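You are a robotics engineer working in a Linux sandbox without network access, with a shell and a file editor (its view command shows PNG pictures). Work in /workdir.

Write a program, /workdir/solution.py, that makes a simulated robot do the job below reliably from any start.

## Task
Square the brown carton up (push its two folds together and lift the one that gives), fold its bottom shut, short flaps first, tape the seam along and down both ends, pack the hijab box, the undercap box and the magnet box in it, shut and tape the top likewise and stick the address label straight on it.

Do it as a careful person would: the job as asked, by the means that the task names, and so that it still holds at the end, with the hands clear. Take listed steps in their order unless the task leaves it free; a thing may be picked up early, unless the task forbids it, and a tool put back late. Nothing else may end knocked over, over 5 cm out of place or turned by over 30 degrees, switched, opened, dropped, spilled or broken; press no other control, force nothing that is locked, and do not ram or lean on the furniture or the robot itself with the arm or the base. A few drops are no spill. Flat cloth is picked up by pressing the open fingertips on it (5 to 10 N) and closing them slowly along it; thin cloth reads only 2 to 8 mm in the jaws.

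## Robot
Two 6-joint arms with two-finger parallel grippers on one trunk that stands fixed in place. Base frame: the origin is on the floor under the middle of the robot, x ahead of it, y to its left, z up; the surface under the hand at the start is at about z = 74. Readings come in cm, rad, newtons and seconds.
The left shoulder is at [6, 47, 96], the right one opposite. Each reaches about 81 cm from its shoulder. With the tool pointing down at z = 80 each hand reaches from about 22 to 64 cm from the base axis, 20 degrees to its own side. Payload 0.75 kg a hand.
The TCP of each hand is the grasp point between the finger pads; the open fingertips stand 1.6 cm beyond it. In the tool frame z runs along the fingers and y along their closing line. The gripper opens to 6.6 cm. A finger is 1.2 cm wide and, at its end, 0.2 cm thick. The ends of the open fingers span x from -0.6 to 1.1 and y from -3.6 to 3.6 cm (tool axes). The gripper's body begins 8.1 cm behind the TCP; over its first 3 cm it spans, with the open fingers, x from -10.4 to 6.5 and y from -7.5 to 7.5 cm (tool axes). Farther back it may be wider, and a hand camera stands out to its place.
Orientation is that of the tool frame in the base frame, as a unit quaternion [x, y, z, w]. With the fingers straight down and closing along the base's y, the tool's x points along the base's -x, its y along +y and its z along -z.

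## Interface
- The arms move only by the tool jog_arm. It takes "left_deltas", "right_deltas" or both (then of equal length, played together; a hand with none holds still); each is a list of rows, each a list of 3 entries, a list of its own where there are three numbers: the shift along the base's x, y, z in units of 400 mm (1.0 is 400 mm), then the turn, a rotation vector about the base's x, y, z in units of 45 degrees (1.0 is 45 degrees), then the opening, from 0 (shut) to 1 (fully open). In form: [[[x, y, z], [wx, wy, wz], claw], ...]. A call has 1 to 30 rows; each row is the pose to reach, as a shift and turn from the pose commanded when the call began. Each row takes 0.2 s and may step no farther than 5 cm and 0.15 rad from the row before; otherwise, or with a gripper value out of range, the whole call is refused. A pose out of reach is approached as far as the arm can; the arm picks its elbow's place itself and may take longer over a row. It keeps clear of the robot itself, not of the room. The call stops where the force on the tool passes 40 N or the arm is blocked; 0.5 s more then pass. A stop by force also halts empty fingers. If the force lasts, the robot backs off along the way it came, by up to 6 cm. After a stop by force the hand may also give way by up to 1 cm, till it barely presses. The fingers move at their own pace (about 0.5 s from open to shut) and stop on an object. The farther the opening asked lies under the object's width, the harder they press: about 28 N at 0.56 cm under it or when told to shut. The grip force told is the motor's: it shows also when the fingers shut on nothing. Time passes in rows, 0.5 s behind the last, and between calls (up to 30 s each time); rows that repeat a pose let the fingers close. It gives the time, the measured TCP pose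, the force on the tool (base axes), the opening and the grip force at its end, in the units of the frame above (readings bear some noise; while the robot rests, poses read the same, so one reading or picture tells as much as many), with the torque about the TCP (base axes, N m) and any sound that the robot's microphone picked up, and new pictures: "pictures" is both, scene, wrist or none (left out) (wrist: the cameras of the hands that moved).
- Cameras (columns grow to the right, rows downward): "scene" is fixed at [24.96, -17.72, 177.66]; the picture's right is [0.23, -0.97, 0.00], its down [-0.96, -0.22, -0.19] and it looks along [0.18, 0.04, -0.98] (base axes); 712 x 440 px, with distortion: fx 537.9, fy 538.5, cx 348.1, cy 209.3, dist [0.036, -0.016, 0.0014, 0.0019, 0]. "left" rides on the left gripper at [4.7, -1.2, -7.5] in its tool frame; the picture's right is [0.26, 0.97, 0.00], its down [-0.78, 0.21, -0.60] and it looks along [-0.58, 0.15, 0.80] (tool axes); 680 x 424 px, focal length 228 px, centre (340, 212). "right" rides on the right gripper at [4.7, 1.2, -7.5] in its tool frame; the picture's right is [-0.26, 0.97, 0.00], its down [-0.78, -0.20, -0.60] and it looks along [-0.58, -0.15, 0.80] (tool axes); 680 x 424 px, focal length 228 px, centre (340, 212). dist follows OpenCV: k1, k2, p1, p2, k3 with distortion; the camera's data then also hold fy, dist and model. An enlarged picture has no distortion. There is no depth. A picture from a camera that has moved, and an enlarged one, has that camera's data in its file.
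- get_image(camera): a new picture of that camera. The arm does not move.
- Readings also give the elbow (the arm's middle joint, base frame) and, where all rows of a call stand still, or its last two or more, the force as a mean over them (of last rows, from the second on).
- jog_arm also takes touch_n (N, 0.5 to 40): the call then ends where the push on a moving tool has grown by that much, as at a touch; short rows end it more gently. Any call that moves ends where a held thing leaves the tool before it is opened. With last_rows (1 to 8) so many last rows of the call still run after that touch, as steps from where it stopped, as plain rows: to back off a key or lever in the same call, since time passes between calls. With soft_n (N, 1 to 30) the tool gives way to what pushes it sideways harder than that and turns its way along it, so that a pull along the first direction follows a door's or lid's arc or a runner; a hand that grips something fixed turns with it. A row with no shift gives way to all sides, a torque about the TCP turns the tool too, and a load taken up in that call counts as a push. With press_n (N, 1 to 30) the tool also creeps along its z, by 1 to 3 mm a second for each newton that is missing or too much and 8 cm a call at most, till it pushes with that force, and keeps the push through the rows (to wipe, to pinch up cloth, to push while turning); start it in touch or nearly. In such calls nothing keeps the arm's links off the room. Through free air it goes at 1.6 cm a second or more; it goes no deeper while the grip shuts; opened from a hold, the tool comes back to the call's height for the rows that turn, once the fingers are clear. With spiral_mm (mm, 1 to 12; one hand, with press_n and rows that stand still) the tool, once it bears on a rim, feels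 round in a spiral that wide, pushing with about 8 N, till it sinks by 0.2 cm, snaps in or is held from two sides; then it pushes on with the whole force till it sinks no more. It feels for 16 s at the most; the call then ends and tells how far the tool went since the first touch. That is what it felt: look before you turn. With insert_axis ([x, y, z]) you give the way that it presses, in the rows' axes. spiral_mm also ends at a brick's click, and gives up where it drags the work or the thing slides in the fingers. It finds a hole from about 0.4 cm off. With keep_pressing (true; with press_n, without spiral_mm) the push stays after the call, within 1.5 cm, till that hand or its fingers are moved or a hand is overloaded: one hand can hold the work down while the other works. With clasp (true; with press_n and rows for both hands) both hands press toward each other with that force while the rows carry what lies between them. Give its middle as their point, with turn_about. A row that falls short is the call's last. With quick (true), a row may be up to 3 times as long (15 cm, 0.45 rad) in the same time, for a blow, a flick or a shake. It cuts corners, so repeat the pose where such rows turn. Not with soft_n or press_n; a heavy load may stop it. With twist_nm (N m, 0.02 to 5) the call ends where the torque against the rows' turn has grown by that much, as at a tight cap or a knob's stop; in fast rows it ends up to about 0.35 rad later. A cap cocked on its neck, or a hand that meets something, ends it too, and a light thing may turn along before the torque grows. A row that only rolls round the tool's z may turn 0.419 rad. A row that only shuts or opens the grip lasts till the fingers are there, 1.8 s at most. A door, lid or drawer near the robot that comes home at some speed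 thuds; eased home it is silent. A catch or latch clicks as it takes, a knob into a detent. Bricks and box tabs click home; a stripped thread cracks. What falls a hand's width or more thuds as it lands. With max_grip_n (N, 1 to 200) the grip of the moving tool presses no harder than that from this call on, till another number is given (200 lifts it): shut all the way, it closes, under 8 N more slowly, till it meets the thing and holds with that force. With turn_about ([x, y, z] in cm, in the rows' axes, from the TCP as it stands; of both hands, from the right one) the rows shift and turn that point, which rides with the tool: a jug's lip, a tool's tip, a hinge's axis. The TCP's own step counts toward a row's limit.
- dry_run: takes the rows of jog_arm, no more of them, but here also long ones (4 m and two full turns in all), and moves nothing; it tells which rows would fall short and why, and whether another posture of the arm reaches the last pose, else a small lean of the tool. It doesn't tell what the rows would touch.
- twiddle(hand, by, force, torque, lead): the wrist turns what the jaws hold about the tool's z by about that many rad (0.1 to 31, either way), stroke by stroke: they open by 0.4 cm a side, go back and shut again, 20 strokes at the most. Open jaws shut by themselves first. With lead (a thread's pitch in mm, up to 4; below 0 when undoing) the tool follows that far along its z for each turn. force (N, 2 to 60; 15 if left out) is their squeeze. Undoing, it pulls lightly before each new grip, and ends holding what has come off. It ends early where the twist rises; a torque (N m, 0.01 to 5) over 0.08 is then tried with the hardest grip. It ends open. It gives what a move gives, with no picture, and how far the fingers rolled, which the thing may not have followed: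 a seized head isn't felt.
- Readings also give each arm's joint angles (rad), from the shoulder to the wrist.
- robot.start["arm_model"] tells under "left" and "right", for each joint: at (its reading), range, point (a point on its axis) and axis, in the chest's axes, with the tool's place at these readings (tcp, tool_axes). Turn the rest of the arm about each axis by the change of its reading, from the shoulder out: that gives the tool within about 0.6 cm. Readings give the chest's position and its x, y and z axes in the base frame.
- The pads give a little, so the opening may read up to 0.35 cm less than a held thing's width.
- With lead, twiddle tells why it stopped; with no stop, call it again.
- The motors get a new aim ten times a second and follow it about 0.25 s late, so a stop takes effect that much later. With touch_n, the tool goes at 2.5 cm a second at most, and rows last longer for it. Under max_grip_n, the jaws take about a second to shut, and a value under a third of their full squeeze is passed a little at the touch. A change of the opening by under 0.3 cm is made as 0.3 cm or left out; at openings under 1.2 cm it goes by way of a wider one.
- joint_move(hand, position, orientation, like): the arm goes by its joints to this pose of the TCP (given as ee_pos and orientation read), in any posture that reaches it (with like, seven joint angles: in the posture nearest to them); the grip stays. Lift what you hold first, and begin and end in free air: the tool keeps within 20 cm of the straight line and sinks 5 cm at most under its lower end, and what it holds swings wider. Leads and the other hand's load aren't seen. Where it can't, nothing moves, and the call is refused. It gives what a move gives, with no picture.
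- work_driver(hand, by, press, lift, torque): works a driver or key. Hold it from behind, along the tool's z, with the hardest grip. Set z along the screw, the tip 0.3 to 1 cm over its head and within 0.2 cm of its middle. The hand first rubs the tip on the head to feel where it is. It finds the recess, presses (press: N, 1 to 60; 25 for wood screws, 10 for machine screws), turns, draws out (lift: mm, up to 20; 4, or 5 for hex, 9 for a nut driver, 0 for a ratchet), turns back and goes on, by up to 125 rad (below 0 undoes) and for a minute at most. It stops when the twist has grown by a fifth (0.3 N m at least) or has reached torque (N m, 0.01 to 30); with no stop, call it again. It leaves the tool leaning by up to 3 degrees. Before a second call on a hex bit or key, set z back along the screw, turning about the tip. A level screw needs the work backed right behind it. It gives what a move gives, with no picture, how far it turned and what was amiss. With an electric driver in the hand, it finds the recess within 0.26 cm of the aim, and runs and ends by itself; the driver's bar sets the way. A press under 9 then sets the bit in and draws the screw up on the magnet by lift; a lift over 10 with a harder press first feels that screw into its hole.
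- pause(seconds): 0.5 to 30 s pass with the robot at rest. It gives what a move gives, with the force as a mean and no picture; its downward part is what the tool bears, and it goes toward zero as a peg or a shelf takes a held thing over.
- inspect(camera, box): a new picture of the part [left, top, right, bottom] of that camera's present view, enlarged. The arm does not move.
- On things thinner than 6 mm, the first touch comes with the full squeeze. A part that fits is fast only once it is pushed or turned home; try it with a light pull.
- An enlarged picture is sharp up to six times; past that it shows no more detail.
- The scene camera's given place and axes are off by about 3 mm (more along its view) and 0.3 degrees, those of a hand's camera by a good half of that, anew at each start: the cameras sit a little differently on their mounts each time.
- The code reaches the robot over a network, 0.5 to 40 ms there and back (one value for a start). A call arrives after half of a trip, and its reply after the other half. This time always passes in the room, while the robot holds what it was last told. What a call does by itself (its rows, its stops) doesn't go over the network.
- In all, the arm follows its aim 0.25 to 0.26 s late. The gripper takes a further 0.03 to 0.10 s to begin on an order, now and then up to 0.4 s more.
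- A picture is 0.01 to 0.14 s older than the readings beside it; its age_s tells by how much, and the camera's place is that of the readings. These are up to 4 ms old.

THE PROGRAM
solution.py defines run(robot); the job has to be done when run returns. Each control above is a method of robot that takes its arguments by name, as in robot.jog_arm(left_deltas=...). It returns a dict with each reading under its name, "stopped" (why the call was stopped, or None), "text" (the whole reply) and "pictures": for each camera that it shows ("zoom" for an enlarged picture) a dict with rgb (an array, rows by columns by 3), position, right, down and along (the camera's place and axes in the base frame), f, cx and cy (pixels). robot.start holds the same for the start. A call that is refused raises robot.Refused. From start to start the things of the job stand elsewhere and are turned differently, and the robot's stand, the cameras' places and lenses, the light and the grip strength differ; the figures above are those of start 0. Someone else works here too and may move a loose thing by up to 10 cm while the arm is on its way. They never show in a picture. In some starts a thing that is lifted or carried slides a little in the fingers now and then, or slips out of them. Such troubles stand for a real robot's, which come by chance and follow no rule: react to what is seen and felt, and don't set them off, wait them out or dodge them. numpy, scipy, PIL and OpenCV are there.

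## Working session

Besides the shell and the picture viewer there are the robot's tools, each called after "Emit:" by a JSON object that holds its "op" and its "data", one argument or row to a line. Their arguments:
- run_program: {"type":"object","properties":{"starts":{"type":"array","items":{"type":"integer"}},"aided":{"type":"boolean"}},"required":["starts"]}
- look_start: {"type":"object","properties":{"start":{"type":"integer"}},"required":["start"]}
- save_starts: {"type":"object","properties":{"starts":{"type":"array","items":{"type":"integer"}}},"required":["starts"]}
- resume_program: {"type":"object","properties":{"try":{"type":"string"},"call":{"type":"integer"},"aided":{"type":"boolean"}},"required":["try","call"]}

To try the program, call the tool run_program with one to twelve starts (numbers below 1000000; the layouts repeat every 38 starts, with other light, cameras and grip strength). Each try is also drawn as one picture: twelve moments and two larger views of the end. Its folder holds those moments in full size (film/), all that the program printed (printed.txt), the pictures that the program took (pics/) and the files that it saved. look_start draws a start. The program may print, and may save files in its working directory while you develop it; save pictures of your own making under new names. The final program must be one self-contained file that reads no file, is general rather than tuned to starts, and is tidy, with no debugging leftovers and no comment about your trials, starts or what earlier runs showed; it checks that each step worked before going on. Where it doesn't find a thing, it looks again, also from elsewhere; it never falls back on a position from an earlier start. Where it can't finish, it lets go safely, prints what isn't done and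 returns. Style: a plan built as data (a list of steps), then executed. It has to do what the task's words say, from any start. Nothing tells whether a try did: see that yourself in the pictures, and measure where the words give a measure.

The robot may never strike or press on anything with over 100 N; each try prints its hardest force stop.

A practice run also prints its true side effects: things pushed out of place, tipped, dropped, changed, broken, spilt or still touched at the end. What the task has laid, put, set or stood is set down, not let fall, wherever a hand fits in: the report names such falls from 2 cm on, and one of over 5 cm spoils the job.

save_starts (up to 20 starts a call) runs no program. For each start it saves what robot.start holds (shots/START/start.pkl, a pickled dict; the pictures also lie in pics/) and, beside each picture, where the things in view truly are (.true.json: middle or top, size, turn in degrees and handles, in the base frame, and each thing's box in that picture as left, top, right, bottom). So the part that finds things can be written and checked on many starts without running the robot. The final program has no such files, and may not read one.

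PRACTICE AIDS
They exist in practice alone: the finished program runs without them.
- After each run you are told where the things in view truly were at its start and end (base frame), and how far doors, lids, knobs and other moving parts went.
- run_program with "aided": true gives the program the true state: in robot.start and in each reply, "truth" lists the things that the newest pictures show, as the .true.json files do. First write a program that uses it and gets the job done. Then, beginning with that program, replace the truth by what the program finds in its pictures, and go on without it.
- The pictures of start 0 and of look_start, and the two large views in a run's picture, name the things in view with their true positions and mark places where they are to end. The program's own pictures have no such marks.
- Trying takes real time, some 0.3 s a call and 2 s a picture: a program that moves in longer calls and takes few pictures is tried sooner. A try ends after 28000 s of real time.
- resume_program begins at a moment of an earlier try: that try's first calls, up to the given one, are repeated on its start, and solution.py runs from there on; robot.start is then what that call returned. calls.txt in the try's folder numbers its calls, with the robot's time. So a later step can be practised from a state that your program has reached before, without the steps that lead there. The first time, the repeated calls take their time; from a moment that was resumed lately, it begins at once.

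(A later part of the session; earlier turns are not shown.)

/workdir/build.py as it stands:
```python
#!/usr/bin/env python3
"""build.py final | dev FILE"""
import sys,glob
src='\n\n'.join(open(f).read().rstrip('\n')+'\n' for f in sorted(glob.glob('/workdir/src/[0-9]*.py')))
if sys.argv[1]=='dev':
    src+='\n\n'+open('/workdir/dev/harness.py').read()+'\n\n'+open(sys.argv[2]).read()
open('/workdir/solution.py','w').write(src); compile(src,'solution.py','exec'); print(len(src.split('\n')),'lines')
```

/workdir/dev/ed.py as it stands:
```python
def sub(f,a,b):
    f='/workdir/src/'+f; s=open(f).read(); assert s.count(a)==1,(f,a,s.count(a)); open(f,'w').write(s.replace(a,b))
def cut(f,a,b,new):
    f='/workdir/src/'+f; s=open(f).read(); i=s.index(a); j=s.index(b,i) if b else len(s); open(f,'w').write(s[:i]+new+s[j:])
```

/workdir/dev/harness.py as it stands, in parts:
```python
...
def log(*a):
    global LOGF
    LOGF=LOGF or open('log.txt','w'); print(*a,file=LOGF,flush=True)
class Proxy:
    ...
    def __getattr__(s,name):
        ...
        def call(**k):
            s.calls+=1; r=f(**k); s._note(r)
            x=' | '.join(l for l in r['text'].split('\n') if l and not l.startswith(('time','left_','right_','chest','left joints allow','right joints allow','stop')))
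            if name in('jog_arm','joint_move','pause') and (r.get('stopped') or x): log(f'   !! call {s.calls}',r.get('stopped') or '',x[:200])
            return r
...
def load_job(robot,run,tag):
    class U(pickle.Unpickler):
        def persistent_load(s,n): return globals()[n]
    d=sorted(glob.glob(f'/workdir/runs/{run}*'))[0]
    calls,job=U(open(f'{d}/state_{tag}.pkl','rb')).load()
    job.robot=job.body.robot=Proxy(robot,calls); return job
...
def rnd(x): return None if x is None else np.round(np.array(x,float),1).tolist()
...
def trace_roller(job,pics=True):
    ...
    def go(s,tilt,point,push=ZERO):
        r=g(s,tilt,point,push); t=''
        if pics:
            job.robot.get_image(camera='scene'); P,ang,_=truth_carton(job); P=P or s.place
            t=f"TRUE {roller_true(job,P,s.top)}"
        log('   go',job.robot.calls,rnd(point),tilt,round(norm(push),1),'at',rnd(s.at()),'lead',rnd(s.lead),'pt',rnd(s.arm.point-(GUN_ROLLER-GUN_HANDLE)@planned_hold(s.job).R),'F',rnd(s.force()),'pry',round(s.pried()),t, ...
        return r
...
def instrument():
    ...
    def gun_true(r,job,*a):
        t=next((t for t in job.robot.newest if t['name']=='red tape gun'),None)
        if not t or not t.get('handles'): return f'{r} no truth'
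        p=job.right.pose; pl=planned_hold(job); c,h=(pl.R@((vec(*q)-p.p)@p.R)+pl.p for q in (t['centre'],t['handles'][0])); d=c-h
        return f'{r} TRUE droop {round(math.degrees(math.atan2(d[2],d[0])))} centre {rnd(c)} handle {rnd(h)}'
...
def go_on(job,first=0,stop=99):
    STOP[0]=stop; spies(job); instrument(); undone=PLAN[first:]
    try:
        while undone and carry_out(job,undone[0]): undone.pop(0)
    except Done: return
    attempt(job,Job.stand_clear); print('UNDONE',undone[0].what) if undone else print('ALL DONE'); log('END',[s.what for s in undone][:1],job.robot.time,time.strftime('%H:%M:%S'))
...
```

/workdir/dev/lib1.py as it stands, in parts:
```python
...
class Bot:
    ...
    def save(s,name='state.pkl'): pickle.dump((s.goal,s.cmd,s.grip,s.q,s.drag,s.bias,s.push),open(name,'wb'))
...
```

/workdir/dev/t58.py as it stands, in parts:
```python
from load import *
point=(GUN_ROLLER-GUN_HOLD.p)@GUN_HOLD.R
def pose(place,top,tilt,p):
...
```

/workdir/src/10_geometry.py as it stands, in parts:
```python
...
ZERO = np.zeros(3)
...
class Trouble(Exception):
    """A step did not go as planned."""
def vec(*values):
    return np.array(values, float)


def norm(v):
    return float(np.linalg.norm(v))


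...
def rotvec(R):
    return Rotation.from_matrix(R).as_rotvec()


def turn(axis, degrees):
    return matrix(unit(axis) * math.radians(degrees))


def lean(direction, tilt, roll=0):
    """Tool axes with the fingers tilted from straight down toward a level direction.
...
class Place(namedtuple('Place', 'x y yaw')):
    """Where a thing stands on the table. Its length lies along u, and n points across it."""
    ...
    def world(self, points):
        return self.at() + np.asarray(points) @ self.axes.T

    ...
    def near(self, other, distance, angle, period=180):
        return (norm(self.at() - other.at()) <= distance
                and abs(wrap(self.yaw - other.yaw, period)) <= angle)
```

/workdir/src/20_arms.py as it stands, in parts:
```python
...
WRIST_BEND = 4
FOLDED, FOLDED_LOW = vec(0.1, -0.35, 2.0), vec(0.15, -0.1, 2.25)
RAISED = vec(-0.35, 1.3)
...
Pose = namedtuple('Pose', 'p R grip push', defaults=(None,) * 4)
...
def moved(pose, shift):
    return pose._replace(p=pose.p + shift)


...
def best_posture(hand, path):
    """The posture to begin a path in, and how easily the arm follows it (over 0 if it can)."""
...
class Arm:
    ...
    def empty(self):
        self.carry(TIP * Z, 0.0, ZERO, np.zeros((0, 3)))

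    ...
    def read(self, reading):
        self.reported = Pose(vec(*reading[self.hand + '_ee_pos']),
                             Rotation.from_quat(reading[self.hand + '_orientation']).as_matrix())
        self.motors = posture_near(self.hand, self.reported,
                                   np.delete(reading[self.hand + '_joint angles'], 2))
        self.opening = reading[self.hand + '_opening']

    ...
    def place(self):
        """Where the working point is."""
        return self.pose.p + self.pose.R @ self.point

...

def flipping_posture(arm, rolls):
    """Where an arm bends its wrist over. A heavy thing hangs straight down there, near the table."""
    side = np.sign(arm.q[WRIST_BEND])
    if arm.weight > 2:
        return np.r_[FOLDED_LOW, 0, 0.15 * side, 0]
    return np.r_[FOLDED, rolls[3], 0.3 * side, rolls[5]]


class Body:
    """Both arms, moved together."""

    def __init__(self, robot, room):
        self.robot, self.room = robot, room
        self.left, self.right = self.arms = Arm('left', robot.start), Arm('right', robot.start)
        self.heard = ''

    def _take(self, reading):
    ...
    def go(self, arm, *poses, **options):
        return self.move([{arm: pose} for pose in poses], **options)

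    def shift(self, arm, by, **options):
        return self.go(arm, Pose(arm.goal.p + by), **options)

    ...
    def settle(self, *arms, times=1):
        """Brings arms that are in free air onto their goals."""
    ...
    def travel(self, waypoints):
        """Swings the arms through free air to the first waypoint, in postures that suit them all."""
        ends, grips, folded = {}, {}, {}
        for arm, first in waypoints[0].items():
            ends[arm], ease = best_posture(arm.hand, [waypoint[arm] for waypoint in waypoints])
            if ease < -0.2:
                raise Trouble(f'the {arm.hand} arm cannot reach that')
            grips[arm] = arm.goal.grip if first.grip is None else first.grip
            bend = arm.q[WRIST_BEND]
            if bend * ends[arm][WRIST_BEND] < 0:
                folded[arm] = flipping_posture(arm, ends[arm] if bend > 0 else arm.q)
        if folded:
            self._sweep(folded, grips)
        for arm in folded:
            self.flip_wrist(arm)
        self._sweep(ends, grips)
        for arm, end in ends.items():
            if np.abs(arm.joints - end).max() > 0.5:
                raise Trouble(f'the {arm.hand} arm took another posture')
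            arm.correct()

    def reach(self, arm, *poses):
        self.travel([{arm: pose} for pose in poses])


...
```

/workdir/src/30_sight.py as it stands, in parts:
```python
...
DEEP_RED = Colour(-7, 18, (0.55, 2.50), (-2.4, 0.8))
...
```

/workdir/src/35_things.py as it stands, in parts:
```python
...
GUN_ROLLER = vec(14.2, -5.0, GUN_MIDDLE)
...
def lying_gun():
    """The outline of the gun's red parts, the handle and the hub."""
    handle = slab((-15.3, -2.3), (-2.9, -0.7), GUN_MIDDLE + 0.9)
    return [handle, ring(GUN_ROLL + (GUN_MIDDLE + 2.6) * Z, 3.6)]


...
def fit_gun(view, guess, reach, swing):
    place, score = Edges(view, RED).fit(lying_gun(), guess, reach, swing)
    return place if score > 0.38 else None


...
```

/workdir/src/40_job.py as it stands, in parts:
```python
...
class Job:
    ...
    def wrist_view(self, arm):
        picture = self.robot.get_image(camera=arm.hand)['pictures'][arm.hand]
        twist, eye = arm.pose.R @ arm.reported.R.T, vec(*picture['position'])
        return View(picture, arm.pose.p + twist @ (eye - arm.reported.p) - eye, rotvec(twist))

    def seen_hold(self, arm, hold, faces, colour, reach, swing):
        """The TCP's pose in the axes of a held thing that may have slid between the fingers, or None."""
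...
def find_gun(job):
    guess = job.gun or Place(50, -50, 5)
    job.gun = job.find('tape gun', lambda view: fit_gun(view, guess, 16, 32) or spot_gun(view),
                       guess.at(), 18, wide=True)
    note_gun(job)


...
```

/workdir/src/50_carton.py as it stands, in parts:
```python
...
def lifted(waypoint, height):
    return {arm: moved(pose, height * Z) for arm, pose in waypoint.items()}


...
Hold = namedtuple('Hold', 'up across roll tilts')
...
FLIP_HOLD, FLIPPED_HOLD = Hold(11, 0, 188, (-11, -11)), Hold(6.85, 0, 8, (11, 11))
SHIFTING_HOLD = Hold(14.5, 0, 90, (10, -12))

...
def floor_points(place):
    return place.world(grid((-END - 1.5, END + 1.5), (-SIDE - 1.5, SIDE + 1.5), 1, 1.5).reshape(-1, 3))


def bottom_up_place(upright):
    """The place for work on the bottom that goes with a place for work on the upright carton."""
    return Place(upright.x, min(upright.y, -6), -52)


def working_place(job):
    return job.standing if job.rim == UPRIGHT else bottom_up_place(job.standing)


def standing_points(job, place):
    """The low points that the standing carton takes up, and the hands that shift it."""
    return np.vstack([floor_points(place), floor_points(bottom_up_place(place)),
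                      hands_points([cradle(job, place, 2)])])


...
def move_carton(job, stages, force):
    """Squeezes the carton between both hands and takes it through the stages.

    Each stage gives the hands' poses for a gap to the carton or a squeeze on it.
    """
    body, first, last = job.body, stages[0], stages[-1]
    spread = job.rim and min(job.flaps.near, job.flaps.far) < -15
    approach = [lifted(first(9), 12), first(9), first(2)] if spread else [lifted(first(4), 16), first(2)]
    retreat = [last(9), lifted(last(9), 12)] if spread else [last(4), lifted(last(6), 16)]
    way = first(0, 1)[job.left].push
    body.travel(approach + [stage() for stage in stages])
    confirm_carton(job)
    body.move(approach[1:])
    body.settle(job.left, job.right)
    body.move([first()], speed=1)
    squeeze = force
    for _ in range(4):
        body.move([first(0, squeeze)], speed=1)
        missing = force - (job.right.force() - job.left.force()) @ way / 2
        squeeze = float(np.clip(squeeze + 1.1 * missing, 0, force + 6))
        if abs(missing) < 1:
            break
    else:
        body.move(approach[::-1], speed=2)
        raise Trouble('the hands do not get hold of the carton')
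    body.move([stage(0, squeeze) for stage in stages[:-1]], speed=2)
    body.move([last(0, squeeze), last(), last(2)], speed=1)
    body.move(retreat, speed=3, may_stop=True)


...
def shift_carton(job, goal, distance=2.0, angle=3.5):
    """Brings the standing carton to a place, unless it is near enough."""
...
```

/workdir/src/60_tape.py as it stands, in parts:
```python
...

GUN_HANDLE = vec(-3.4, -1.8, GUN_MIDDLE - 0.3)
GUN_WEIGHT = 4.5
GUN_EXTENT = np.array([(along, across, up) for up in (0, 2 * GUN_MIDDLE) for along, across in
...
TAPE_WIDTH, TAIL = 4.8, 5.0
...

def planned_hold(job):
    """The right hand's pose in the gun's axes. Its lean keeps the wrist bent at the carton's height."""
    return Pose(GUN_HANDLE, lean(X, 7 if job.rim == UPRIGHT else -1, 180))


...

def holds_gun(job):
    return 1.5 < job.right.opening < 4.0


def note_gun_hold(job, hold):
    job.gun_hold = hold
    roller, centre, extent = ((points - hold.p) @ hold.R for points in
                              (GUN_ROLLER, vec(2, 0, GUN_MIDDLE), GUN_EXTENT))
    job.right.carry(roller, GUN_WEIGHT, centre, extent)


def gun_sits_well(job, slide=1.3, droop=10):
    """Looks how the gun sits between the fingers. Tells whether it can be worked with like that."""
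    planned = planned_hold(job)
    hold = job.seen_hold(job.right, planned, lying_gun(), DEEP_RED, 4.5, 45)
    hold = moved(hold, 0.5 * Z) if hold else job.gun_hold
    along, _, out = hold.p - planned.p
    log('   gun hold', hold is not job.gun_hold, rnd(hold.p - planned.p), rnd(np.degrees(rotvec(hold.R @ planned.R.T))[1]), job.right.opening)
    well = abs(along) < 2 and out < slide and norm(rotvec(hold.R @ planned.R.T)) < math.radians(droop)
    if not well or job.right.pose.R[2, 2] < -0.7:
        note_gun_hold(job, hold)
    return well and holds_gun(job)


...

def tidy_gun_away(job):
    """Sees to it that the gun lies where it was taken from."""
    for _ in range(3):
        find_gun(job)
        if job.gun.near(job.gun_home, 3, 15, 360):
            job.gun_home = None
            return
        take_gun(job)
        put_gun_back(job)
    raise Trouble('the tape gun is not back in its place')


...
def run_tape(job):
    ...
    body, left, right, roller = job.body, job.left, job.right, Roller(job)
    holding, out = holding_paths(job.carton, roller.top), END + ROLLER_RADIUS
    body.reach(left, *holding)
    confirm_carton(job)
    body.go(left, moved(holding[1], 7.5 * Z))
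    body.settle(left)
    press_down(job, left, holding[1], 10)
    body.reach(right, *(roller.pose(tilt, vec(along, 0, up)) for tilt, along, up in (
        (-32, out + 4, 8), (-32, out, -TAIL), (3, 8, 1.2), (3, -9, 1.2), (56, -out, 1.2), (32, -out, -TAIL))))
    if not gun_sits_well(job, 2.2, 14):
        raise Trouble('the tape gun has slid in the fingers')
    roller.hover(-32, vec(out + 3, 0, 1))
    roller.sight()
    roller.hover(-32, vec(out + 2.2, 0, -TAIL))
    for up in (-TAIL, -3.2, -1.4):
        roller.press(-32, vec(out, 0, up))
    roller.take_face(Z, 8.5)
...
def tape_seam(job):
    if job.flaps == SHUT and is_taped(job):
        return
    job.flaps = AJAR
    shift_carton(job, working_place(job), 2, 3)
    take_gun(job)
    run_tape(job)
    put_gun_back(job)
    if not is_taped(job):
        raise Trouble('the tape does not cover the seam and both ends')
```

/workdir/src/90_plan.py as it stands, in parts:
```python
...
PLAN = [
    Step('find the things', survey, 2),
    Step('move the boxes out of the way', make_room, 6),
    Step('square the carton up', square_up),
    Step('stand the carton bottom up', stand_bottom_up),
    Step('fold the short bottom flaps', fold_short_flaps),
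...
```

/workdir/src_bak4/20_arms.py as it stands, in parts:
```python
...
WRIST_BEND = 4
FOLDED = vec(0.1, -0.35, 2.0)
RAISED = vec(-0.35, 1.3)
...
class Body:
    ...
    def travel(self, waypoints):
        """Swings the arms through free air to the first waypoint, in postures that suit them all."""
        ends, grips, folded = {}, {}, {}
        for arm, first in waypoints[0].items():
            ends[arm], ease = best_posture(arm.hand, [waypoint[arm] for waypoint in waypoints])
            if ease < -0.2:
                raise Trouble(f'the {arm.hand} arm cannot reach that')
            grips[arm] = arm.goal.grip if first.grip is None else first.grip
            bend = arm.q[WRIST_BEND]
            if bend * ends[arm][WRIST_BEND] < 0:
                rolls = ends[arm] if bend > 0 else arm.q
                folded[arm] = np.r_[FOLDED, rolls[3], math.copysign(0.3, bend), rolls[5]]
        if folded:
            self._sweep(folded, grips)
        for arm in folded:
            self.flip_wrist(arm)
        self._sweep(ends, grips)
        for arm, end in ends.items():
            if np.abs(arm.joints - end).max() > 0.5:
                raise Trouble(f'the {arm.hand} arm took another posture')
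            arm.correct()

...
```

```bash
cd /workdir/dev; python - <<'E'
from ed import *
cut('60_tape.py',"GUN_HANDLE = vec(","GUN_WEIGHT",'''# The right hand's pose in the gun's axes as it takes the handle. Friction alone does not keep the
# heavy head up, so the gun is let tip between the fingers until its handle rests against the hand.
GUN_GRASP = Pose(vec(-3.4, -1.8, 2.3), lean(X, 7, 180))
GUN_HOLD = Pose(vec(-3.95, -1.8, 1.75), lean(X, 49, 180))
GUN_TOE = vec(16, 0, 0)
LOOSE_GRIP, FULL_GRIP = 10, 200
''')
cut('60_tape.py',"def planned_hold(job):","def holds_gun",'''def taping_place(job):
    x = max(35.0, job.room.edge + 7)
    return Place(x, -15.5 + 0.2 * (x - 35), -45 - 0.3 * (x - 35))


def tipping_path(place, slid=ZERO):
    """The right hand's way from the lying gun's handle up, with the gun's head left on the table.

    The gun is turned a little about the handle if the wrist needs that.
    """
    def path(twist):
        handle, axes = place.world(GUN_GRASP.p + slid), turn(Z, twist) @ place.axes
        spoke = GUN_GRASP.p + slid - GUN_TOE
        return [Pose(handle + axes @ (turn(Y, angle) @ spoke - spoke),
                     axes @ turn(Y, -min(13, angle / 2)) @ GUN_GRASP.R) for angle in range(0, 43, 7)]

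    return max(map(path, (0, 3.5, -3.5, 7, -7)), key=lambda poses: min(0.0, best_posture('right', poses)[1]))


''')
cut('60_tape.py',"def gun_sits_well","def tidy_gun_away",'''def gun_sits_well(job, slide=1.3, swing=9):
    """Looks how the gun sits between the fingers. Tells whether it can be worked with like that."""
    hold = job.seen_hold(job.right, GUN_HOLD, lying_gun(), DEEP_RED, 4.5, 45) or job.gun_hold
    log('   gun hold', hold is not job.gun_hold, rnd(hold.p - GUN_HOLD.p), rnd(np.degrees(rotvec(hold.R @ GUN_HOLD.R.T))[1]), job.right.opening)
    note_gun_hold(job, hold)
    return (holds_gun(job) and norm(hold.p - GUN_HOLD.p) < slide
            and norm(rotvec(hold.R @ GUN_HOLD.R.T)) < math.radians(swing))


def take_gun(job):
    body, arm = job.body, job.right
    for _ in range(5):
        find_gun(job)
        path = tipping_path(job.gun)
        body.reach(arm, moved(path[0], 14 * Z)._replace(grip=0.9), *path)
        body.shift(arm, -7 * Z)
        body.settle(arm)
        seen = fit_gun(job.wrist_view(arm), job.gun, 2, 6)
        if seen and seen.near(job.gun, 1.5, 5, 360):
            body.go(arm, path[0], speed=1.5)
            body.settle(arm)
            body.go(arm, Pose(grip=0), hold=9, max_grip_n=LOOSE_GRIP)
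            note_gun_hold(job, GUN_HOLD)
            job.gun_home = job.gun_home or job.gun
            body.go(arm, *path, speed=1, hold=3, may_stop=True)
            body.go(arm, Pose(), hold=3, max_grip_n=FULL_GRIP)
            if gun_sits_well(job):
                body.shift(arm, 9 * Z - 6 * X, speed=2)
                return
            lay_gun_down(job, job.gun)
        else:
            body.shift(arm, 10 * Z)
    raise Trouble('the tape gun does not come up')


def lay_gun_down(job, place):
    """Sets the gun's head on the table, lets it swing flat between the fingers and lets go."""
    body, arm = job.body, job.right
    path = tipping_path(place, job.gun_hold.p - GUN_HOLD.p)[::-1]
    body.go(arm, *path[:3], speed=1, may_stop=True)
    body.go(arm, *path[3:], speed=1, may_stop=True, max_grip_n=LOOSE_GRIP)
    arm.empty()
    job.gun, job.gun_hold = place, None
    body.go(arm, arm.pose, Pose(grip=0.9), hold=2, max_grip_n=FULL_GRIP)
    body.go(arm, moved(arm.goal, -8 * arm.goal.R[:, 2]), moved(arm.goal, 20 * Z))


def put_gun_back(job):
    """Lays the gun down where it was taken from."""
    body, arm, path = job.body, job.right, tipping_path(job.gun_home)[::-1]
    body.reach(arm, moved(path[0], 9 * Z - 6 * X), *path)
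    gun_sits_well(job)
    body.go(arm, moved(path[0], 2 * Z), speed=2)
    body.settle(arm)
    lay_gun_down(job, job.gun_home)


''')
sub('60_tape.py',"shift_carton(job, working_place(job), 2, 3)","shift_carton(job, taping_place(job), 1.5, 3)")
sub('60_tape.py',"(-32, out + 4, 8), (-32, out, -TAIL)","(-32, out + 3, 5), (-32, out, -TAIL)")
cut('20_arms.py',"def flipping_posture","class Body",'')
sub('20_arms.py',"folded[arm] = flipping_posture(arm, ends[arm] if bend > 0 else arm.q)","""rolls = ends[arm] if bend > 0 else arm.q
                folded[arm] = np.r_[FOLDED, rolls[3], 0.3 * np.sign(bend), rolls[5]]""")
sub('20_arms.py',"FOLDED, FOLDED_LOW = vec(0.1, -0.35, 2.0), vec(0.15, -0.1, 2.25)","FOLDED = vec(0.1, -0.35, 2.0)")
sub('50_carton.py',"""floor_points(bottom_up_place(place)),
""","""floor_points(bottom_up_place(place)),
                      floor_points(taping_place(job)),
""")
E
cd /workdir; python - <<'E'
import re
s=open('dev/harness.py').read()
s=s.replace("(GUN_ROLLER-GUN_HANDLE)@planned_hold(s.job).R","(GUN_ROLLER-GUN_HOLD.p)@GUN_HOLD.R").replace("pl=planned_hold(job)","pl=GUN_HOLD")
s=s.replace("            if name in('jog_arm'","            if k.get('max_grip_n') and 'right_deltas' in k: log('   grip',r['right_gripper_force'],r['right_opening'])\n            if name in('jog_arm'")
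open('dev/harness.py','w').write(s)
E
cat > dev/r5.py <<'E'
def run(robot):
    job=load_job(robot,'131_start7','s6'); trace_roller(job,True)
    PLAN[6]=PLAN[6]._replace(tries=1); go_on(job,6,7)
E
grep -n "max_grip_n" src/*.py; python build.py dev dev/r5.py
```

```text
src/60_tape.py:72:            body.go(arm, Pose(grip=0), hold=9, max_grip_n=LOOSE_GRIP)
src/60_tape.py:76:            body.go(arm, Pose(), hold=3, max_grip_n=FULL_GRIP)
src/60_tape.py:91:    body.go(arm, *path[3:], speed=1, may_stop=True, max_grip_n=LOOSE_GRIP)
src/60_tape.py:94:    body.go(arm, arm.pose, Pose(grip=0.9), hold=2, max_grip_n=FULL_GRIP)
src/75_boxes.py:36:    body.go(arm, Pose(grip=0), hold=7, max_grip_n=BOX_GRIP)
src/80_label.py:41:    body.go(arm, Pose(grip=0), hold=5, max_grip_n=200)
2858 lines
```

Emit:
{"op": "resume_program", "data": {
  "try": "131_start7",
  "call": 211,
  "aided": true
}}

```text
start 7: the program ran to its end; ended at 429 s after 16 calls; force stops 0; side effects: none; picture: runs/137_start7/film.png
truly, at the start (base frame, cm): brown carton middle [36.4, -12.8, 74.2], turned -75.0 degrees; hijab box middle [46.8, 6.5, 75.9], turned 2.0 degrees; brown carton inside top [32.1, -13.9, 81.8], turned -75.0 degrees; undercap box middle [31.0, 15.3, 75.7], turned -136.0 degrees; magnet box middle [43.4, 21.4, 75.3], turned -15.0 degrees; address label middle [58.7, 20.7, 81.5], turned -55.0 degrees; brown carton back wall middle [40.2, -27.3, 75.1], turned to 178.0 degrees (shut 90.0, open 0.0); brown carton left wall middle [35.5, -9.4, 74.8], turned to 2.0 degrees (shut 90.0, open 0.0); brown carton front bottom flap middle [27.8, -15.0, 74.2], turned to 0.0 degrees (shut 90.0, open 0.0); brown carton front top flap middle [45.0, -10.5, 74.2],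 turned to 0.0 degrees (shut 90.0, open 0.0); brown carton back bottom flap middle [31.6, -29.5, 75.1], turned to 0.0 degrees (shut 90.0, open 0.0); brown carton left bottom flap middle [27.3, -11.5, 74.8], turned to 0.0 degrees (shut 90.0, open 0.0); brown carton back top flap middle [48.8, -25.0, 75.1], turned to 0.0 degrees (shut 90.0, open 0.0); brown carton left top flap middle [43.7, -7.2, 74.8], turned to 0.0 degrees (shut 90.0, open 0.0); rung bracket middle [32.5, 35.5, 76.1], turned -94.0 degrees; rung bracket middle [38.3, 35.5, 76.1], turned -90.0 degrees
truly, at the end (base frame, cm): brown carton middle [29.4, -20.8, 86.6], turned -45.0 degrees; hijab box middle [42.5, 29.0, 75.9], turned 15.0 degrees; brown carton inside top [34.8, -15.4, 91.1], turned -45.0 degrees; undercap box middle [30.6, 23.0, 75.7], turned -105.0 degrees; magnet box middle [46.8, 22.0, 75.3], turned -16.0 degrees; address label middle [58.7, 20.7, 81.5], turned -55.0 degrees; brown carton front bottom flap middle [31.5, -18.7, 94.0], turned to 52.7 degrees (shut 90.0, open 0.0); brown carton right bottom flap middle [40.4, -20.7, 91.4], turned to 89.0 degrees (shut 90.0, open 0.0); brown carton right wall middle [43.0, -23.4, 86.6], turned to 87.4 degrees (shut 90.0, open 0.0); rung bracket middle [32.5, 35.5, 76.1], turned -94.0 degrees; rung bracket middle [38.3, 35.5, 76.1], turned -90.0 degrees; brown carton back bottom flap middle [38.5, -12.5, 94.0], turned to 52.9 degrees (shut 90.0, open 0.0); rung bracket middle [44.1, 35.5, 76.1], turned -86.0 degrees; rung middle [46.5, 40.7, 75.9], turned 0.0 degrees; brown carton left bottom flap middle [29.7, -10.5, 91.4], turned to 88.8 degrees (shut 90.0, open 0.0); brown carton front top flap middle [29.4, -20.8, 77.8], turned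 to 0.5 degrees (shut 90.0, open 0.0)
truly, parts that move: brown carton back wall turns from 90 (shut) to 0 (open) degrees: 178 at the start, 90.9 to 178 on the way, 92.6 at the end; brown carton left wall turns from 90 (shut) to 0 (open) degrees: 2 at the start, 2 to 89.1 on the way, 87.4 at the end; brown carton front bottom flap turns from 90 (shut) to 0 (open) degrees: 0 at the start, 0 to 53.1 on the way, 52.7 at the end; brown carton front top flap turns from 90 (shut) to 0 (open) degrees: 0 at the start, 0 to 0.5 on the way, 0.5 at the end; brown carton back bottom flap turns from 90 (shut) to 0 (open) degrees: 0 at the start, 0 to 53 on the way, 52.9 at the end; brown carton left bottom flap turns from 90 (shut) to 0 (open) degrees: 0 at the start, 0 to 88.8 on the way, 88.8 at the end; brown carton back top flap turns from 90 (shut) to 0 (open) degrees: 0 at the start, 0 to 2.1 on the way, 1.4 at the end; brown carton left top flap turns from 90 (shut) to 0 (open) degrees: 0 at the start, 0 to 0 on the way, -0 at the end
Trying to tape the bottom: the arm stopped (a pose was out of reach).
UNDONE tape the bottom
```

```bash
cd /workdir; grep -v "^   go" runs/137_start7/log.txt | cut -c1-200; ./gl 137 0 999
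```

```text
== saved s6 call 211 t=397
>> 6 tape the bottom call 211 t=397 08:39:21
   fit_standing_carton ([37.0, -5.5, -53.6], (50, 85, 50, 85, 0)) TRUE [37.0, -5.5, -53.0] {'fbf': 53, 'rbf': 89, 'rw': 89, 'bbf': 53} (86.6, 90) 2.2s
   confirm [0.1, 0.1, 0.0] 1 0.59 0.59
   !! call 222  left hand out of reach, approached as far as the arm can: row 7 (row 7: the arm would meet the robot's body; short by 1.0 cm and 0.0 rad)
XX call 222 Trouble('the arm stopped (a pose was out of reach)') move:436 < move_carton:1641 < carry_carton:1647 < shift_carton:1683 < tape_seam:2128
   !! call 223  left hand out of reach, approached as far as the arm can: row 1 (row 1: the arm would meet the robot's body; short by 1.7 cm and 0.017 rad)
END ['tape the bottom'] 429.4 08:39:37
```

```bash
cd /workdir/dev; python - <<'E'
from ed import *
cut('60_tape.py',"    x = max(35.0, job.room.edge + 7)","\n\ndef tipping_path",'''    return Place(max(37.0, job.room.edge + 7), -15.5, -47)
''')
sub('50_carton.py',"SHIFTING_HOLD = Hold(14.5, 0, 90, (10, -12))","SHIFTING_HOLD = Hold(14.5, 0, 90, (13, -13))")
sub('50_carton.py',"[last(4), lifted(last(6), 16)]","[lifted(last(3.5), 2), lifted(last(4.5), 16)]")
E
cd /workdir; python build.py dev dev/r5.py
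```

```text
2857 lines
```

Emit:
{"op": "resume_program", "data": {
  "try": "131_start7",
  "call": 211,
  "aided": true
}}

```text
start 7: the program ran to its end; ended at 560 s after 134 calls; force stops 0; side effects: none; picture: runs/138_start7/film.png
truly, at the start (base frame, cm): brown carton middle [36.4, -12.8, 74.2], turned -75.0 degrees; hijab box middle [46.8, 6.5, 75.9], turned 2.0 degrees; brown carton inside top [32.1, -13.9, 81.8], turned -75.0 degrees; undercap box middle [31.0, 15.3, 75.7], turned -136.0 degrees; magnet box middle [43.4, 21.4, 75.3], turned -15.0 degrees; address label middle [58.7, 20.7, 81.5], turned -55.0 degrees; brown carton back wall middle [40.2, -27.3, 75.1], turned to 178.0 degrees (shut 90.0, open 0.0); brown carton left wall middle [35.5, -9.4, 74.8], turned to 2.0 degrees (shut 90.0, open 0.0); brown carton front bottom flap middle [27.8, -15.0, 74.2], turned to 0.0 degrees (shut 90.0, open 0.0); brown carton front top flap middle [45.0, -10.5, 74.2], turned to 0.0 degrees (shut 90.0, open 0.0); brown carton back bottom flap middle [31.6, -29.5, 75.1], turned to 0.0 degrees (shut 90.0, open 0.0); brown carton left bottom flap middle [27.3, -11.5, 74.8], turned to 0.0 degrees (shut 90.0, open 0.0); brown carton back top flap middle [48.8, -25.0, 75.1], turned to 0.0 degrees (shut 90.0, open 0.0); brown carton left top flap middle [43.7, -7.2, 74.8], turned to 0.0 degrees (shut 90.0, open 0.0); rung bracket middle [32.5, 35.5, 76.1], turned -94.0 degrees; rung bracket middle [38.3, 35.5, 76.1], turned -90.0 degrees
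truly, at the end (base frame, cm): brown carton middle [32.0, -21.1, 86.6], turned -46.0 degrees; hijab box middle [42.5, 29.0, 75.9], turned 15.0 degrees; brown carton inside top [37.5, -15.7, 91.1], turned -46.0 degrees; undercap box middle [30.6, 23.0, 75.7], turned -105.0 degrees; magnet box middle [46.8, 22.0, 75.3], turned -16.0 degrees; address label middle [58.7, 20.7, 81.5], turned -55.0 degrees; brown carton right wall middle [45.5, -23.9, 86.6], turned to 87.4 degrees (shut 90.0, open 0.0); brown carton right bottom flap middle [43.0, -21.1, 91.3], turned to 89.9 degrees (shut 90.0, open 0.0); brown carton left bottom flap middle [32.4, -10.8, 91.3], turned to 89.9 degrees (shut 90.0, open 0.0); brown carton left wall middle [29.9, -8.0, 86.6], turned to 87.4 degrees (shut 90.0, open 0.0); brown carton back bottom flap middle [40.7, -13.5, 91.7], turned to 90.2 degrees (shut 90.0, open 0.0); brown carton front bottom flap middle [34.7, -18.4, 91.7], turned to 90.2 degrees (shut 90.0, open 0.0); brown carton right top flap middle [45.5, -24.0, 78.2], turned to 0.0 degrees (shut 90.0, open 0.0); brown carton left top flap middle [29.9, -8.0, 78.2], turned to -0.0 degrees (shut 90.0, open 0.0); brown carton back wall middle [43.4, -10.8, 86.6], turned to 92.6 degrees (shut 90.0, open 0.0); brown carton back top flap middle [43.4, -10.9, 77.8], turned to 1.4 degrees (shut 90.0, open 0.0)
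truly, parts that move: brown carton back wall turns from 90 (shut) to 0 (open) degrees: 178 at the start, 90.9 to 178 on the way, 92.6 at the end; brown carton left wall turns from 90 (shut) to 0 (open) degrees: 2 at the start, 2 to 89.1 on the way, 87.4 at the end; brown carton front bottom flap turns from 90 (shut) to 0 (open) degrees: 0 at the start, 0 to 90.3 on the way, 90.2 at the end; brown carton front top flap turns from 90 (shut) to 0 (open) degrees: 0 at the start, 0 to 1.7 on the way, 1 at the end; brown carton back bottom flap turns from 90 (shut) to 0 (open) degrees: 0 at the start, 0 to 90.3 on the way, 90.2 at the end; brown carton left bottom flap turns from 90 (shut) to 0 (open) degrees: 0 at the start, 0 to 90.2 on the way, 89.9 at the end; brown carton back top flap turns from 90 (shut) to 0 (open) degrees: 0 at the start, 0 to 2.1 on the way, 1.4 at the end; brown carton left top flap turns from 90 (shut) to 0 (open) degrees: 0 at the start, 0 to 0 on the way, -0 at the end
```

```bash
cd /workdir; grep -v "^   go" runs/138_start7/log.txt | cut -c1-200; ./gl 138 0 999
```

```text
== saved s6 call 211 t=397
>> 6 tape the bottom call 211 t=397 08:40:17
   fit_standing_carton ([37.0, -5.5, -53.6], (50, 85, 50, 85, 0)) TRUE [37.0, -5.5, -53.0] {'fbf': 53, 'rbf': 89, 'rw': 89, 'bbf': 53} (86.6, 90) 2.9s
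   confirm [0.1, 0.1, 0.0] 0 0.59 0.6
   fit_standing_carton ([37.0, -15.6, -48.2], (54, 90, 50, 90, 0)) TRUE [36.8, -15.4, -47.0] {'fbf': 53, 'rbf': 89, 'rw': 87, 'bbf': 53, 'lbf': 89, 'ftf': 0, 'rtf': 0} (86.6, 90) 2.9s
   grip 9.8 2.28
   grip 19.9 2.19
   gun hold True [0.1, 0.0, 0.2] 2.3 2.19
   gun_sits_well True TRUE droop 0 centre [0.7, 0.3, 3.0] handle [-8.7, -1.8, 3.0] 1.6s
   confirm [0.3, 0.2, 0.0] 1 0.41 0.41
   gun hold True [0.2, 0.0, 0.0] 2.0 2.19
   gun_sits_well True TRUE droop 1 centre [0.3, 0.1, 2.8] handle [-8.9, -1.9, 2.6] 1.6s
   sight score 0.9 [-1.3, -0.1, 0.0] 0.0
   sight [0.5, 1.1, 0.4]
   !! call 266  heard: rip
   !! call 272  heard: rip
   !! call 274  heard: rip
   !! call 284  heard: rip
   !! call 286  heard: rip
   !! call 292  heard: rip
   !! call 294  heard: rip
   !! call 296  heard: rip
   !! call 300  heard: rip
   !! call 308  heard: rip
   !! call 314  heard: rip
   !! call 322  heard: snap
   gun hold True [-0.2, 0.0, 0.2] 2.3 2.19
   gun_sits_well True TRUE droop 1 centre [0.8, 0.1, 3.0] handle [-8.5, -1.9, 2.9] 1.2s
   grip 10.5 2.19
   grip 0.0 5.9
   fit_standing_carton ([37.4, -16.0, -47.0], (90, 90, 90, 90, 0)) TRUE [37.4, -15.9, -46.0] {'fbf': 90, 'rbf': 90, 'rw': 87, 'bbf': 90, 'lbf': 90, 'ftf': 1, 'lw': 87} (86.6, 90) 1.1s
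   tape ['######################', '######################']
   tape ['##########', '##########']
   tape ['##########', '##########']
== saved s7 call 345 t=560
>> 7 see that the tape gun is back call 345 t=560 08:42:22
252 [15.5 0 1] -32 0 at [15.4 0.5 1.3] F [0.4 0.6 2.8]  TRUE ([15.4 0.4 0.7] -32 2) 
254 [15.5 0 1] -32 0 at [15.6 0.2 1] F [0.2 0.7 2.5]  TRUE ([15.8 0.1 0.3] -32 2) 
257 [14.7 0 -5] -32 0 at [14.7 -0.1 -4.9] F [0.5 0.9 2.3]  TRUE ([16.2 -0.2 -5.6] -31 2) 
259 [12.5 0 -5] -32 3.5 at [11.3 0.4 -4.5] F [2.7 1.1 2.3]  TRUE ([13 0.3 -5.3] -32 2) 
261 [12.5 0 -5] -32 4.5 at [11.4 0.3 -3.9] F [4.2 0.7 3.2] pry 3 TRUE ([12.8 0.4 -5.3] -31 3) 
263 [12.5 0 -5] -32 4 at [11.7 0.2 -4] F [4.5 0.6 4] pry 4 TRUE ([13 0.1 -5.8] -29 3) 
265 [12.5 0 -5] -32 3.2 at [12.2 -0.1 -4] F [4.6 0.1 5.1] pry 4 TRUE ([12.7 -0.2 -5.7] -29 3) 
267 [12.5 0 -3.2] -32 3.1 at [12.2 -0.4 -2.6] F [4.1 0.4 4] pry 8 TRUE ([13 -0.4 -4.7] -26 2) rip
269 [12.5 0 -1.4] -32 3.1 at [12.4 -0.2 -0.9] F [4.7 0.6 4.2] pry 8 TRUE ([12.9 -0.1 -3.1] -26 3) 
271 [12.8 0 2.6] -28 0 at [12.4 0.3 2.9] F [-0.4 -0.4 2.9] pry 7 TRUE ([12.8 0.3 0.9] -22 1) 
273 [8.3 0 2.6] 0 0 at [10.1 0 2.9] F [1.2 -3.1 14] pry 6 TRUE ([11.6 -0.2 1.1] 9 1) rip
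275 [8.3 0 2.6] 0 0 at [7.7 0.2 2.8] F [0.4 -2.6 10.8]  TRUE ([7.5 0 1.1] 3 0) rip
277 [8.3 0 2.6] 0 0 at [7.7 0.2 2.8] F [0 -2.4 9.7]  TRUE ([7.4 -0.3 1.2] 2 0) 
279 [8.3 0 2.6] 0 0 at [8 0.1 2.8] F [-0.1 -2.5 10.2]  TRUE ([7.6 -0.3 1.2] 1 0) 
281 [8.3 0 1.2] 3 7.5 at [8.9 -0.4 2.7] F [-0.6 -5.3 19.2] pry 3 TRUE ([7.8 -0.8 1.2] 3 0) 
283 [8.3 0 1.2] 3 5.9 at [9 -0.2 2.1] F [-0.2 -4.5 18.2] pry 3 TRUE ([7.8 -0.8 1.1] 3 -1) 
285 [5.5 0 1.2] 3 5.9 at [6.1 -0.6 1.5] F [0.2 -2.3 11.2] pry 3 TRUE ([4.9 -0.9 1.2] 4 -1) rip
287 [2.8 0 1.2] 3 5.9 at [3.2 0 1.1] F [0.4 -0.6 8.5] pry 2 TRUE ([2.5 -0.8 1.2] 5 -3) rip
293 [0 0 1.2] 3 5.9 at [0.3 -0.1 1.2] F [0.6 -1.1 7.4]  TRUE ([0.1 -0.7 1.3] 7 -3) rip
295 [-3 0 1.2] 3 7.1 at [-2.8 0 1.2] F [0.8 -1.1 8.2]  TRUE ([-2.9 -0.8 1.2] 8 -4) rip
297 [-6.1 0 1.2] 3 7.3 at [-6.1 0 1.2] F [1 -0.8 6]  TRUE ([-6 -0.6 1.2] 8 -4) rip
299 [-6.1 0 1.2] 3 9.8 at [-6.1 0 1.2] F [0.9 -0.5 7.4]  TRUE ([-6.1 -0.8 1.3] 7 -4) 
301 [-9.1 0 1.2] 3 10.9 at [-8.8 -0.1 1.2] F [1.3 0.3 5.1]  TRUE ([-8.6 -0.8 1.2] 8 -4) rip
303 [-9.1 0 1.2] 3 12.8 at [-8.8 -0.1 1.2] F [1.3 -0.1 7.5]  TRUE ([-8.7 -0.8 1.2] 8 -5) 
305 [-10.1 0 2.8] 10 0 at [-8.5 -0.1 2.9] F [0.6 0.1 1.5]  TRUE ([-8.5 -0.7 2.8] 14 -4) 
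307 [-13.3 0 2] 50 0 at [-11.9 0.7 3.5] F [-0.3 2.1 1.6]  TRUE ([-11.5 0.2 3.3] 55 -2) 
309 [-13.4 0 -2.1] 56 0 at [-12.6 0.6 -0.2] F [-2.1 1.9 2.3]  TRUE ([-12.3 0.1 -0.5] 61 -1) rip
311 [-13.4 0 -2.1] 56 0 at [-12.6 0.4 -1.9] F [-0.5 2.4 1.6]  TRUE ([-12.4 -0.1 -2.3] 61 -1) 
313 [-13.4 0 -2.1] 56 0 at [-13.4 0 -2.2] F [-0.6 2.3 1.5]  TRUE ([-13.1 -0.4 -2.4] 61 -1) 
315 [-12.5 0 -2.1] 56 3.8 at [-11 0.5 -1.6] F [-4.3 1.8 2.3] pry 9 TRUE ([-12.3 -0.3 -3.5] 55 -2) rip
317 [-12.5 0 -2.1] 56 3.4 at [-11.5 0.2 -2.1] F [-4.5 2.4 1.9] pry 10 TRUE ([-12.3 -0.9 -4.3] 54 -2) 
319 [-12.5 0 -3.3] 54 3.4 at [-12 -0.2 -3.6] F [-5.8 1.7 2.6] pry 10 TRUE ([-12.4 -1.1 -5.6] 51 -2) 
321 [-12.5 0 -4.2] 46 3.4 at [-12.1 -0.1 -4.4] F [-6.2 1.1 3.8] pry 11 TRUE ([-12.3 -1.2 -6.5] 43 -2) 
323 [-12.5 0 -4.8] 39 3.4 at [-11.8 0.2 -4.3] F [-6.5 -0.9 7.5] pry 11 TRUE ([-12.7 -1 -6.4] 37 -2) snap
325 [-15 0 -4.8] 39 0 at [-13.3 -0.6 -5.7] F [0.3 1.7 1.8] pry 10 TRUE ([-13.9 -1.8 -7.6] 37 -5) 
```

```bash
cd /workdir; ls runs/138_start7/pics | grep png | tr '\n' ' '; python - <<'E'
from PIL import Image
import glob
d='/workdir/runs/138_start7/pics/'
fs=[sorted(glob.glob(d+'25[4-7]_zoom.png'))[0]]+sorted(glob.glob(d+'*right.png'))[1:3]+[d+'268_scene.png' if glob.glob(d+'268_scene.png') else sorted(glob.glob(d+'26*scene.png'))[-1]]
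ims=[Image.open(f).convert('RGB').resize((680,424)) for f in fs]
o=Image.new('RGB',(1360,848))
for i,im in enumerate(ims): o.paste(im,((i%2)*680,(i//2)*424))
o.save('/workdir/v/a.png'); print(fs)
E
```

```text
250_zoom.png 251_zoom.png 255_scene.png 266_zoom.png 269_scene.png 274_right.png 280_right.png 284_scene.png 291_right.png 293_scene.png 295_scene.png 296_zoom.png 298_scene.png 300_scene.png 302_scene.png 304_scene.png 306_scene.png 308_scene.png 310_scene.png 312_scene.png 314_scene.png 316_scene.png 318_scene.png 320_scene.png 322_scene.png 324_scene.png 326_scene.png 328_scene.png 334_scene.png 336_scene.png 338_scene.png 340_scene.png 342_scene.png 344_scene.png 346_scene.png 348_scene.png 350_scene.png 352_scene.png 354_scene.png 356_scene.png 358_scene.png 360_scene.png 362_scene.png 364_scene.png 366_scene.png 372_right.png 382_zoom.png 383_zoom.png 386_left.png 387_right.png Traceback (most recent call last):
  File "<stdin>", line 4, in <module>
IndexError: list index out of range
```

View /workdir/v/a.png

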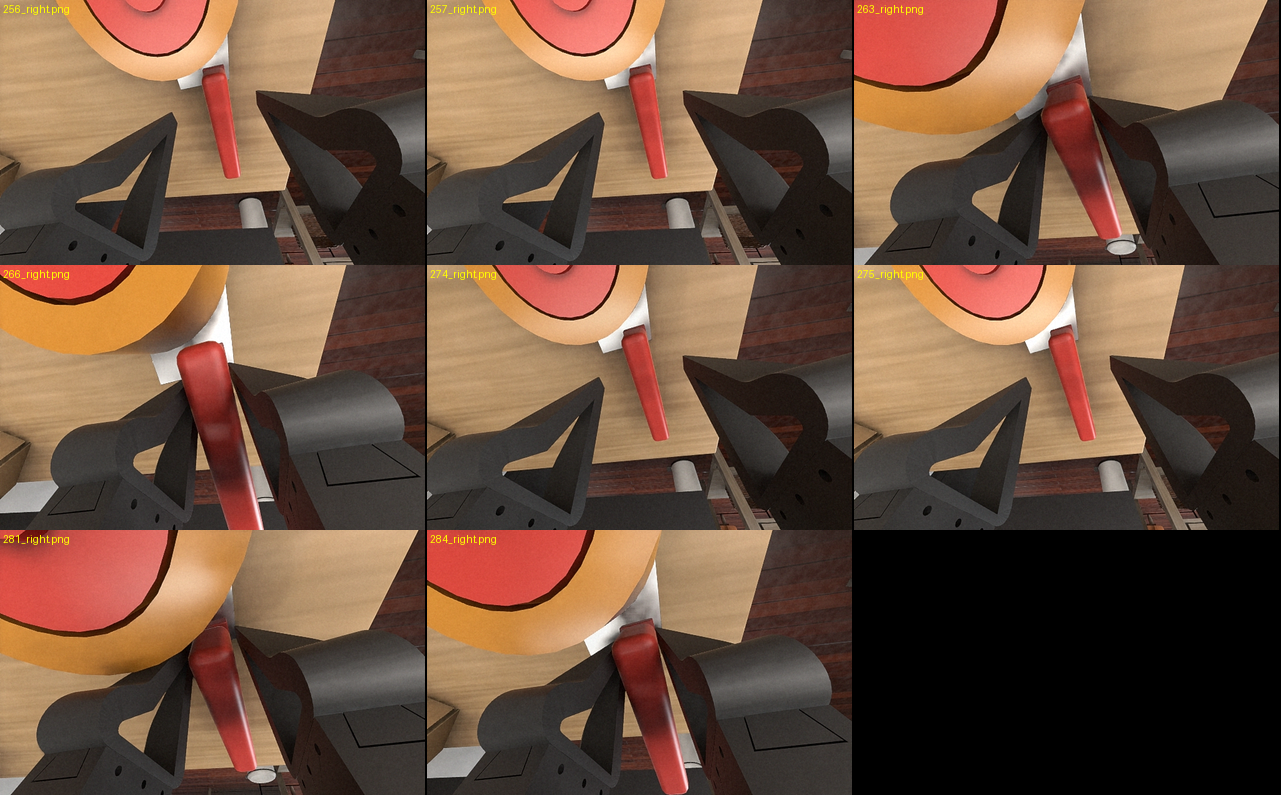

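```bash
cd /workdir; python - <<'E'
from PIL import Image
d='/workdir/runs/138_start7/pics/'
ims=[Image.open(d+f).convert('RGB').resize((640,400)) for f in ('296_zoom.png','291_right.png','382_zoom.png','387_right.png')]
o=Image.new('RGB',(1280,800))
for i,im in enumerate(ims): o.paste(im,((i%2)*640,(i//2)*400))
o.save('/workdir/v/a.png')
E
```

```text
(no output)
```

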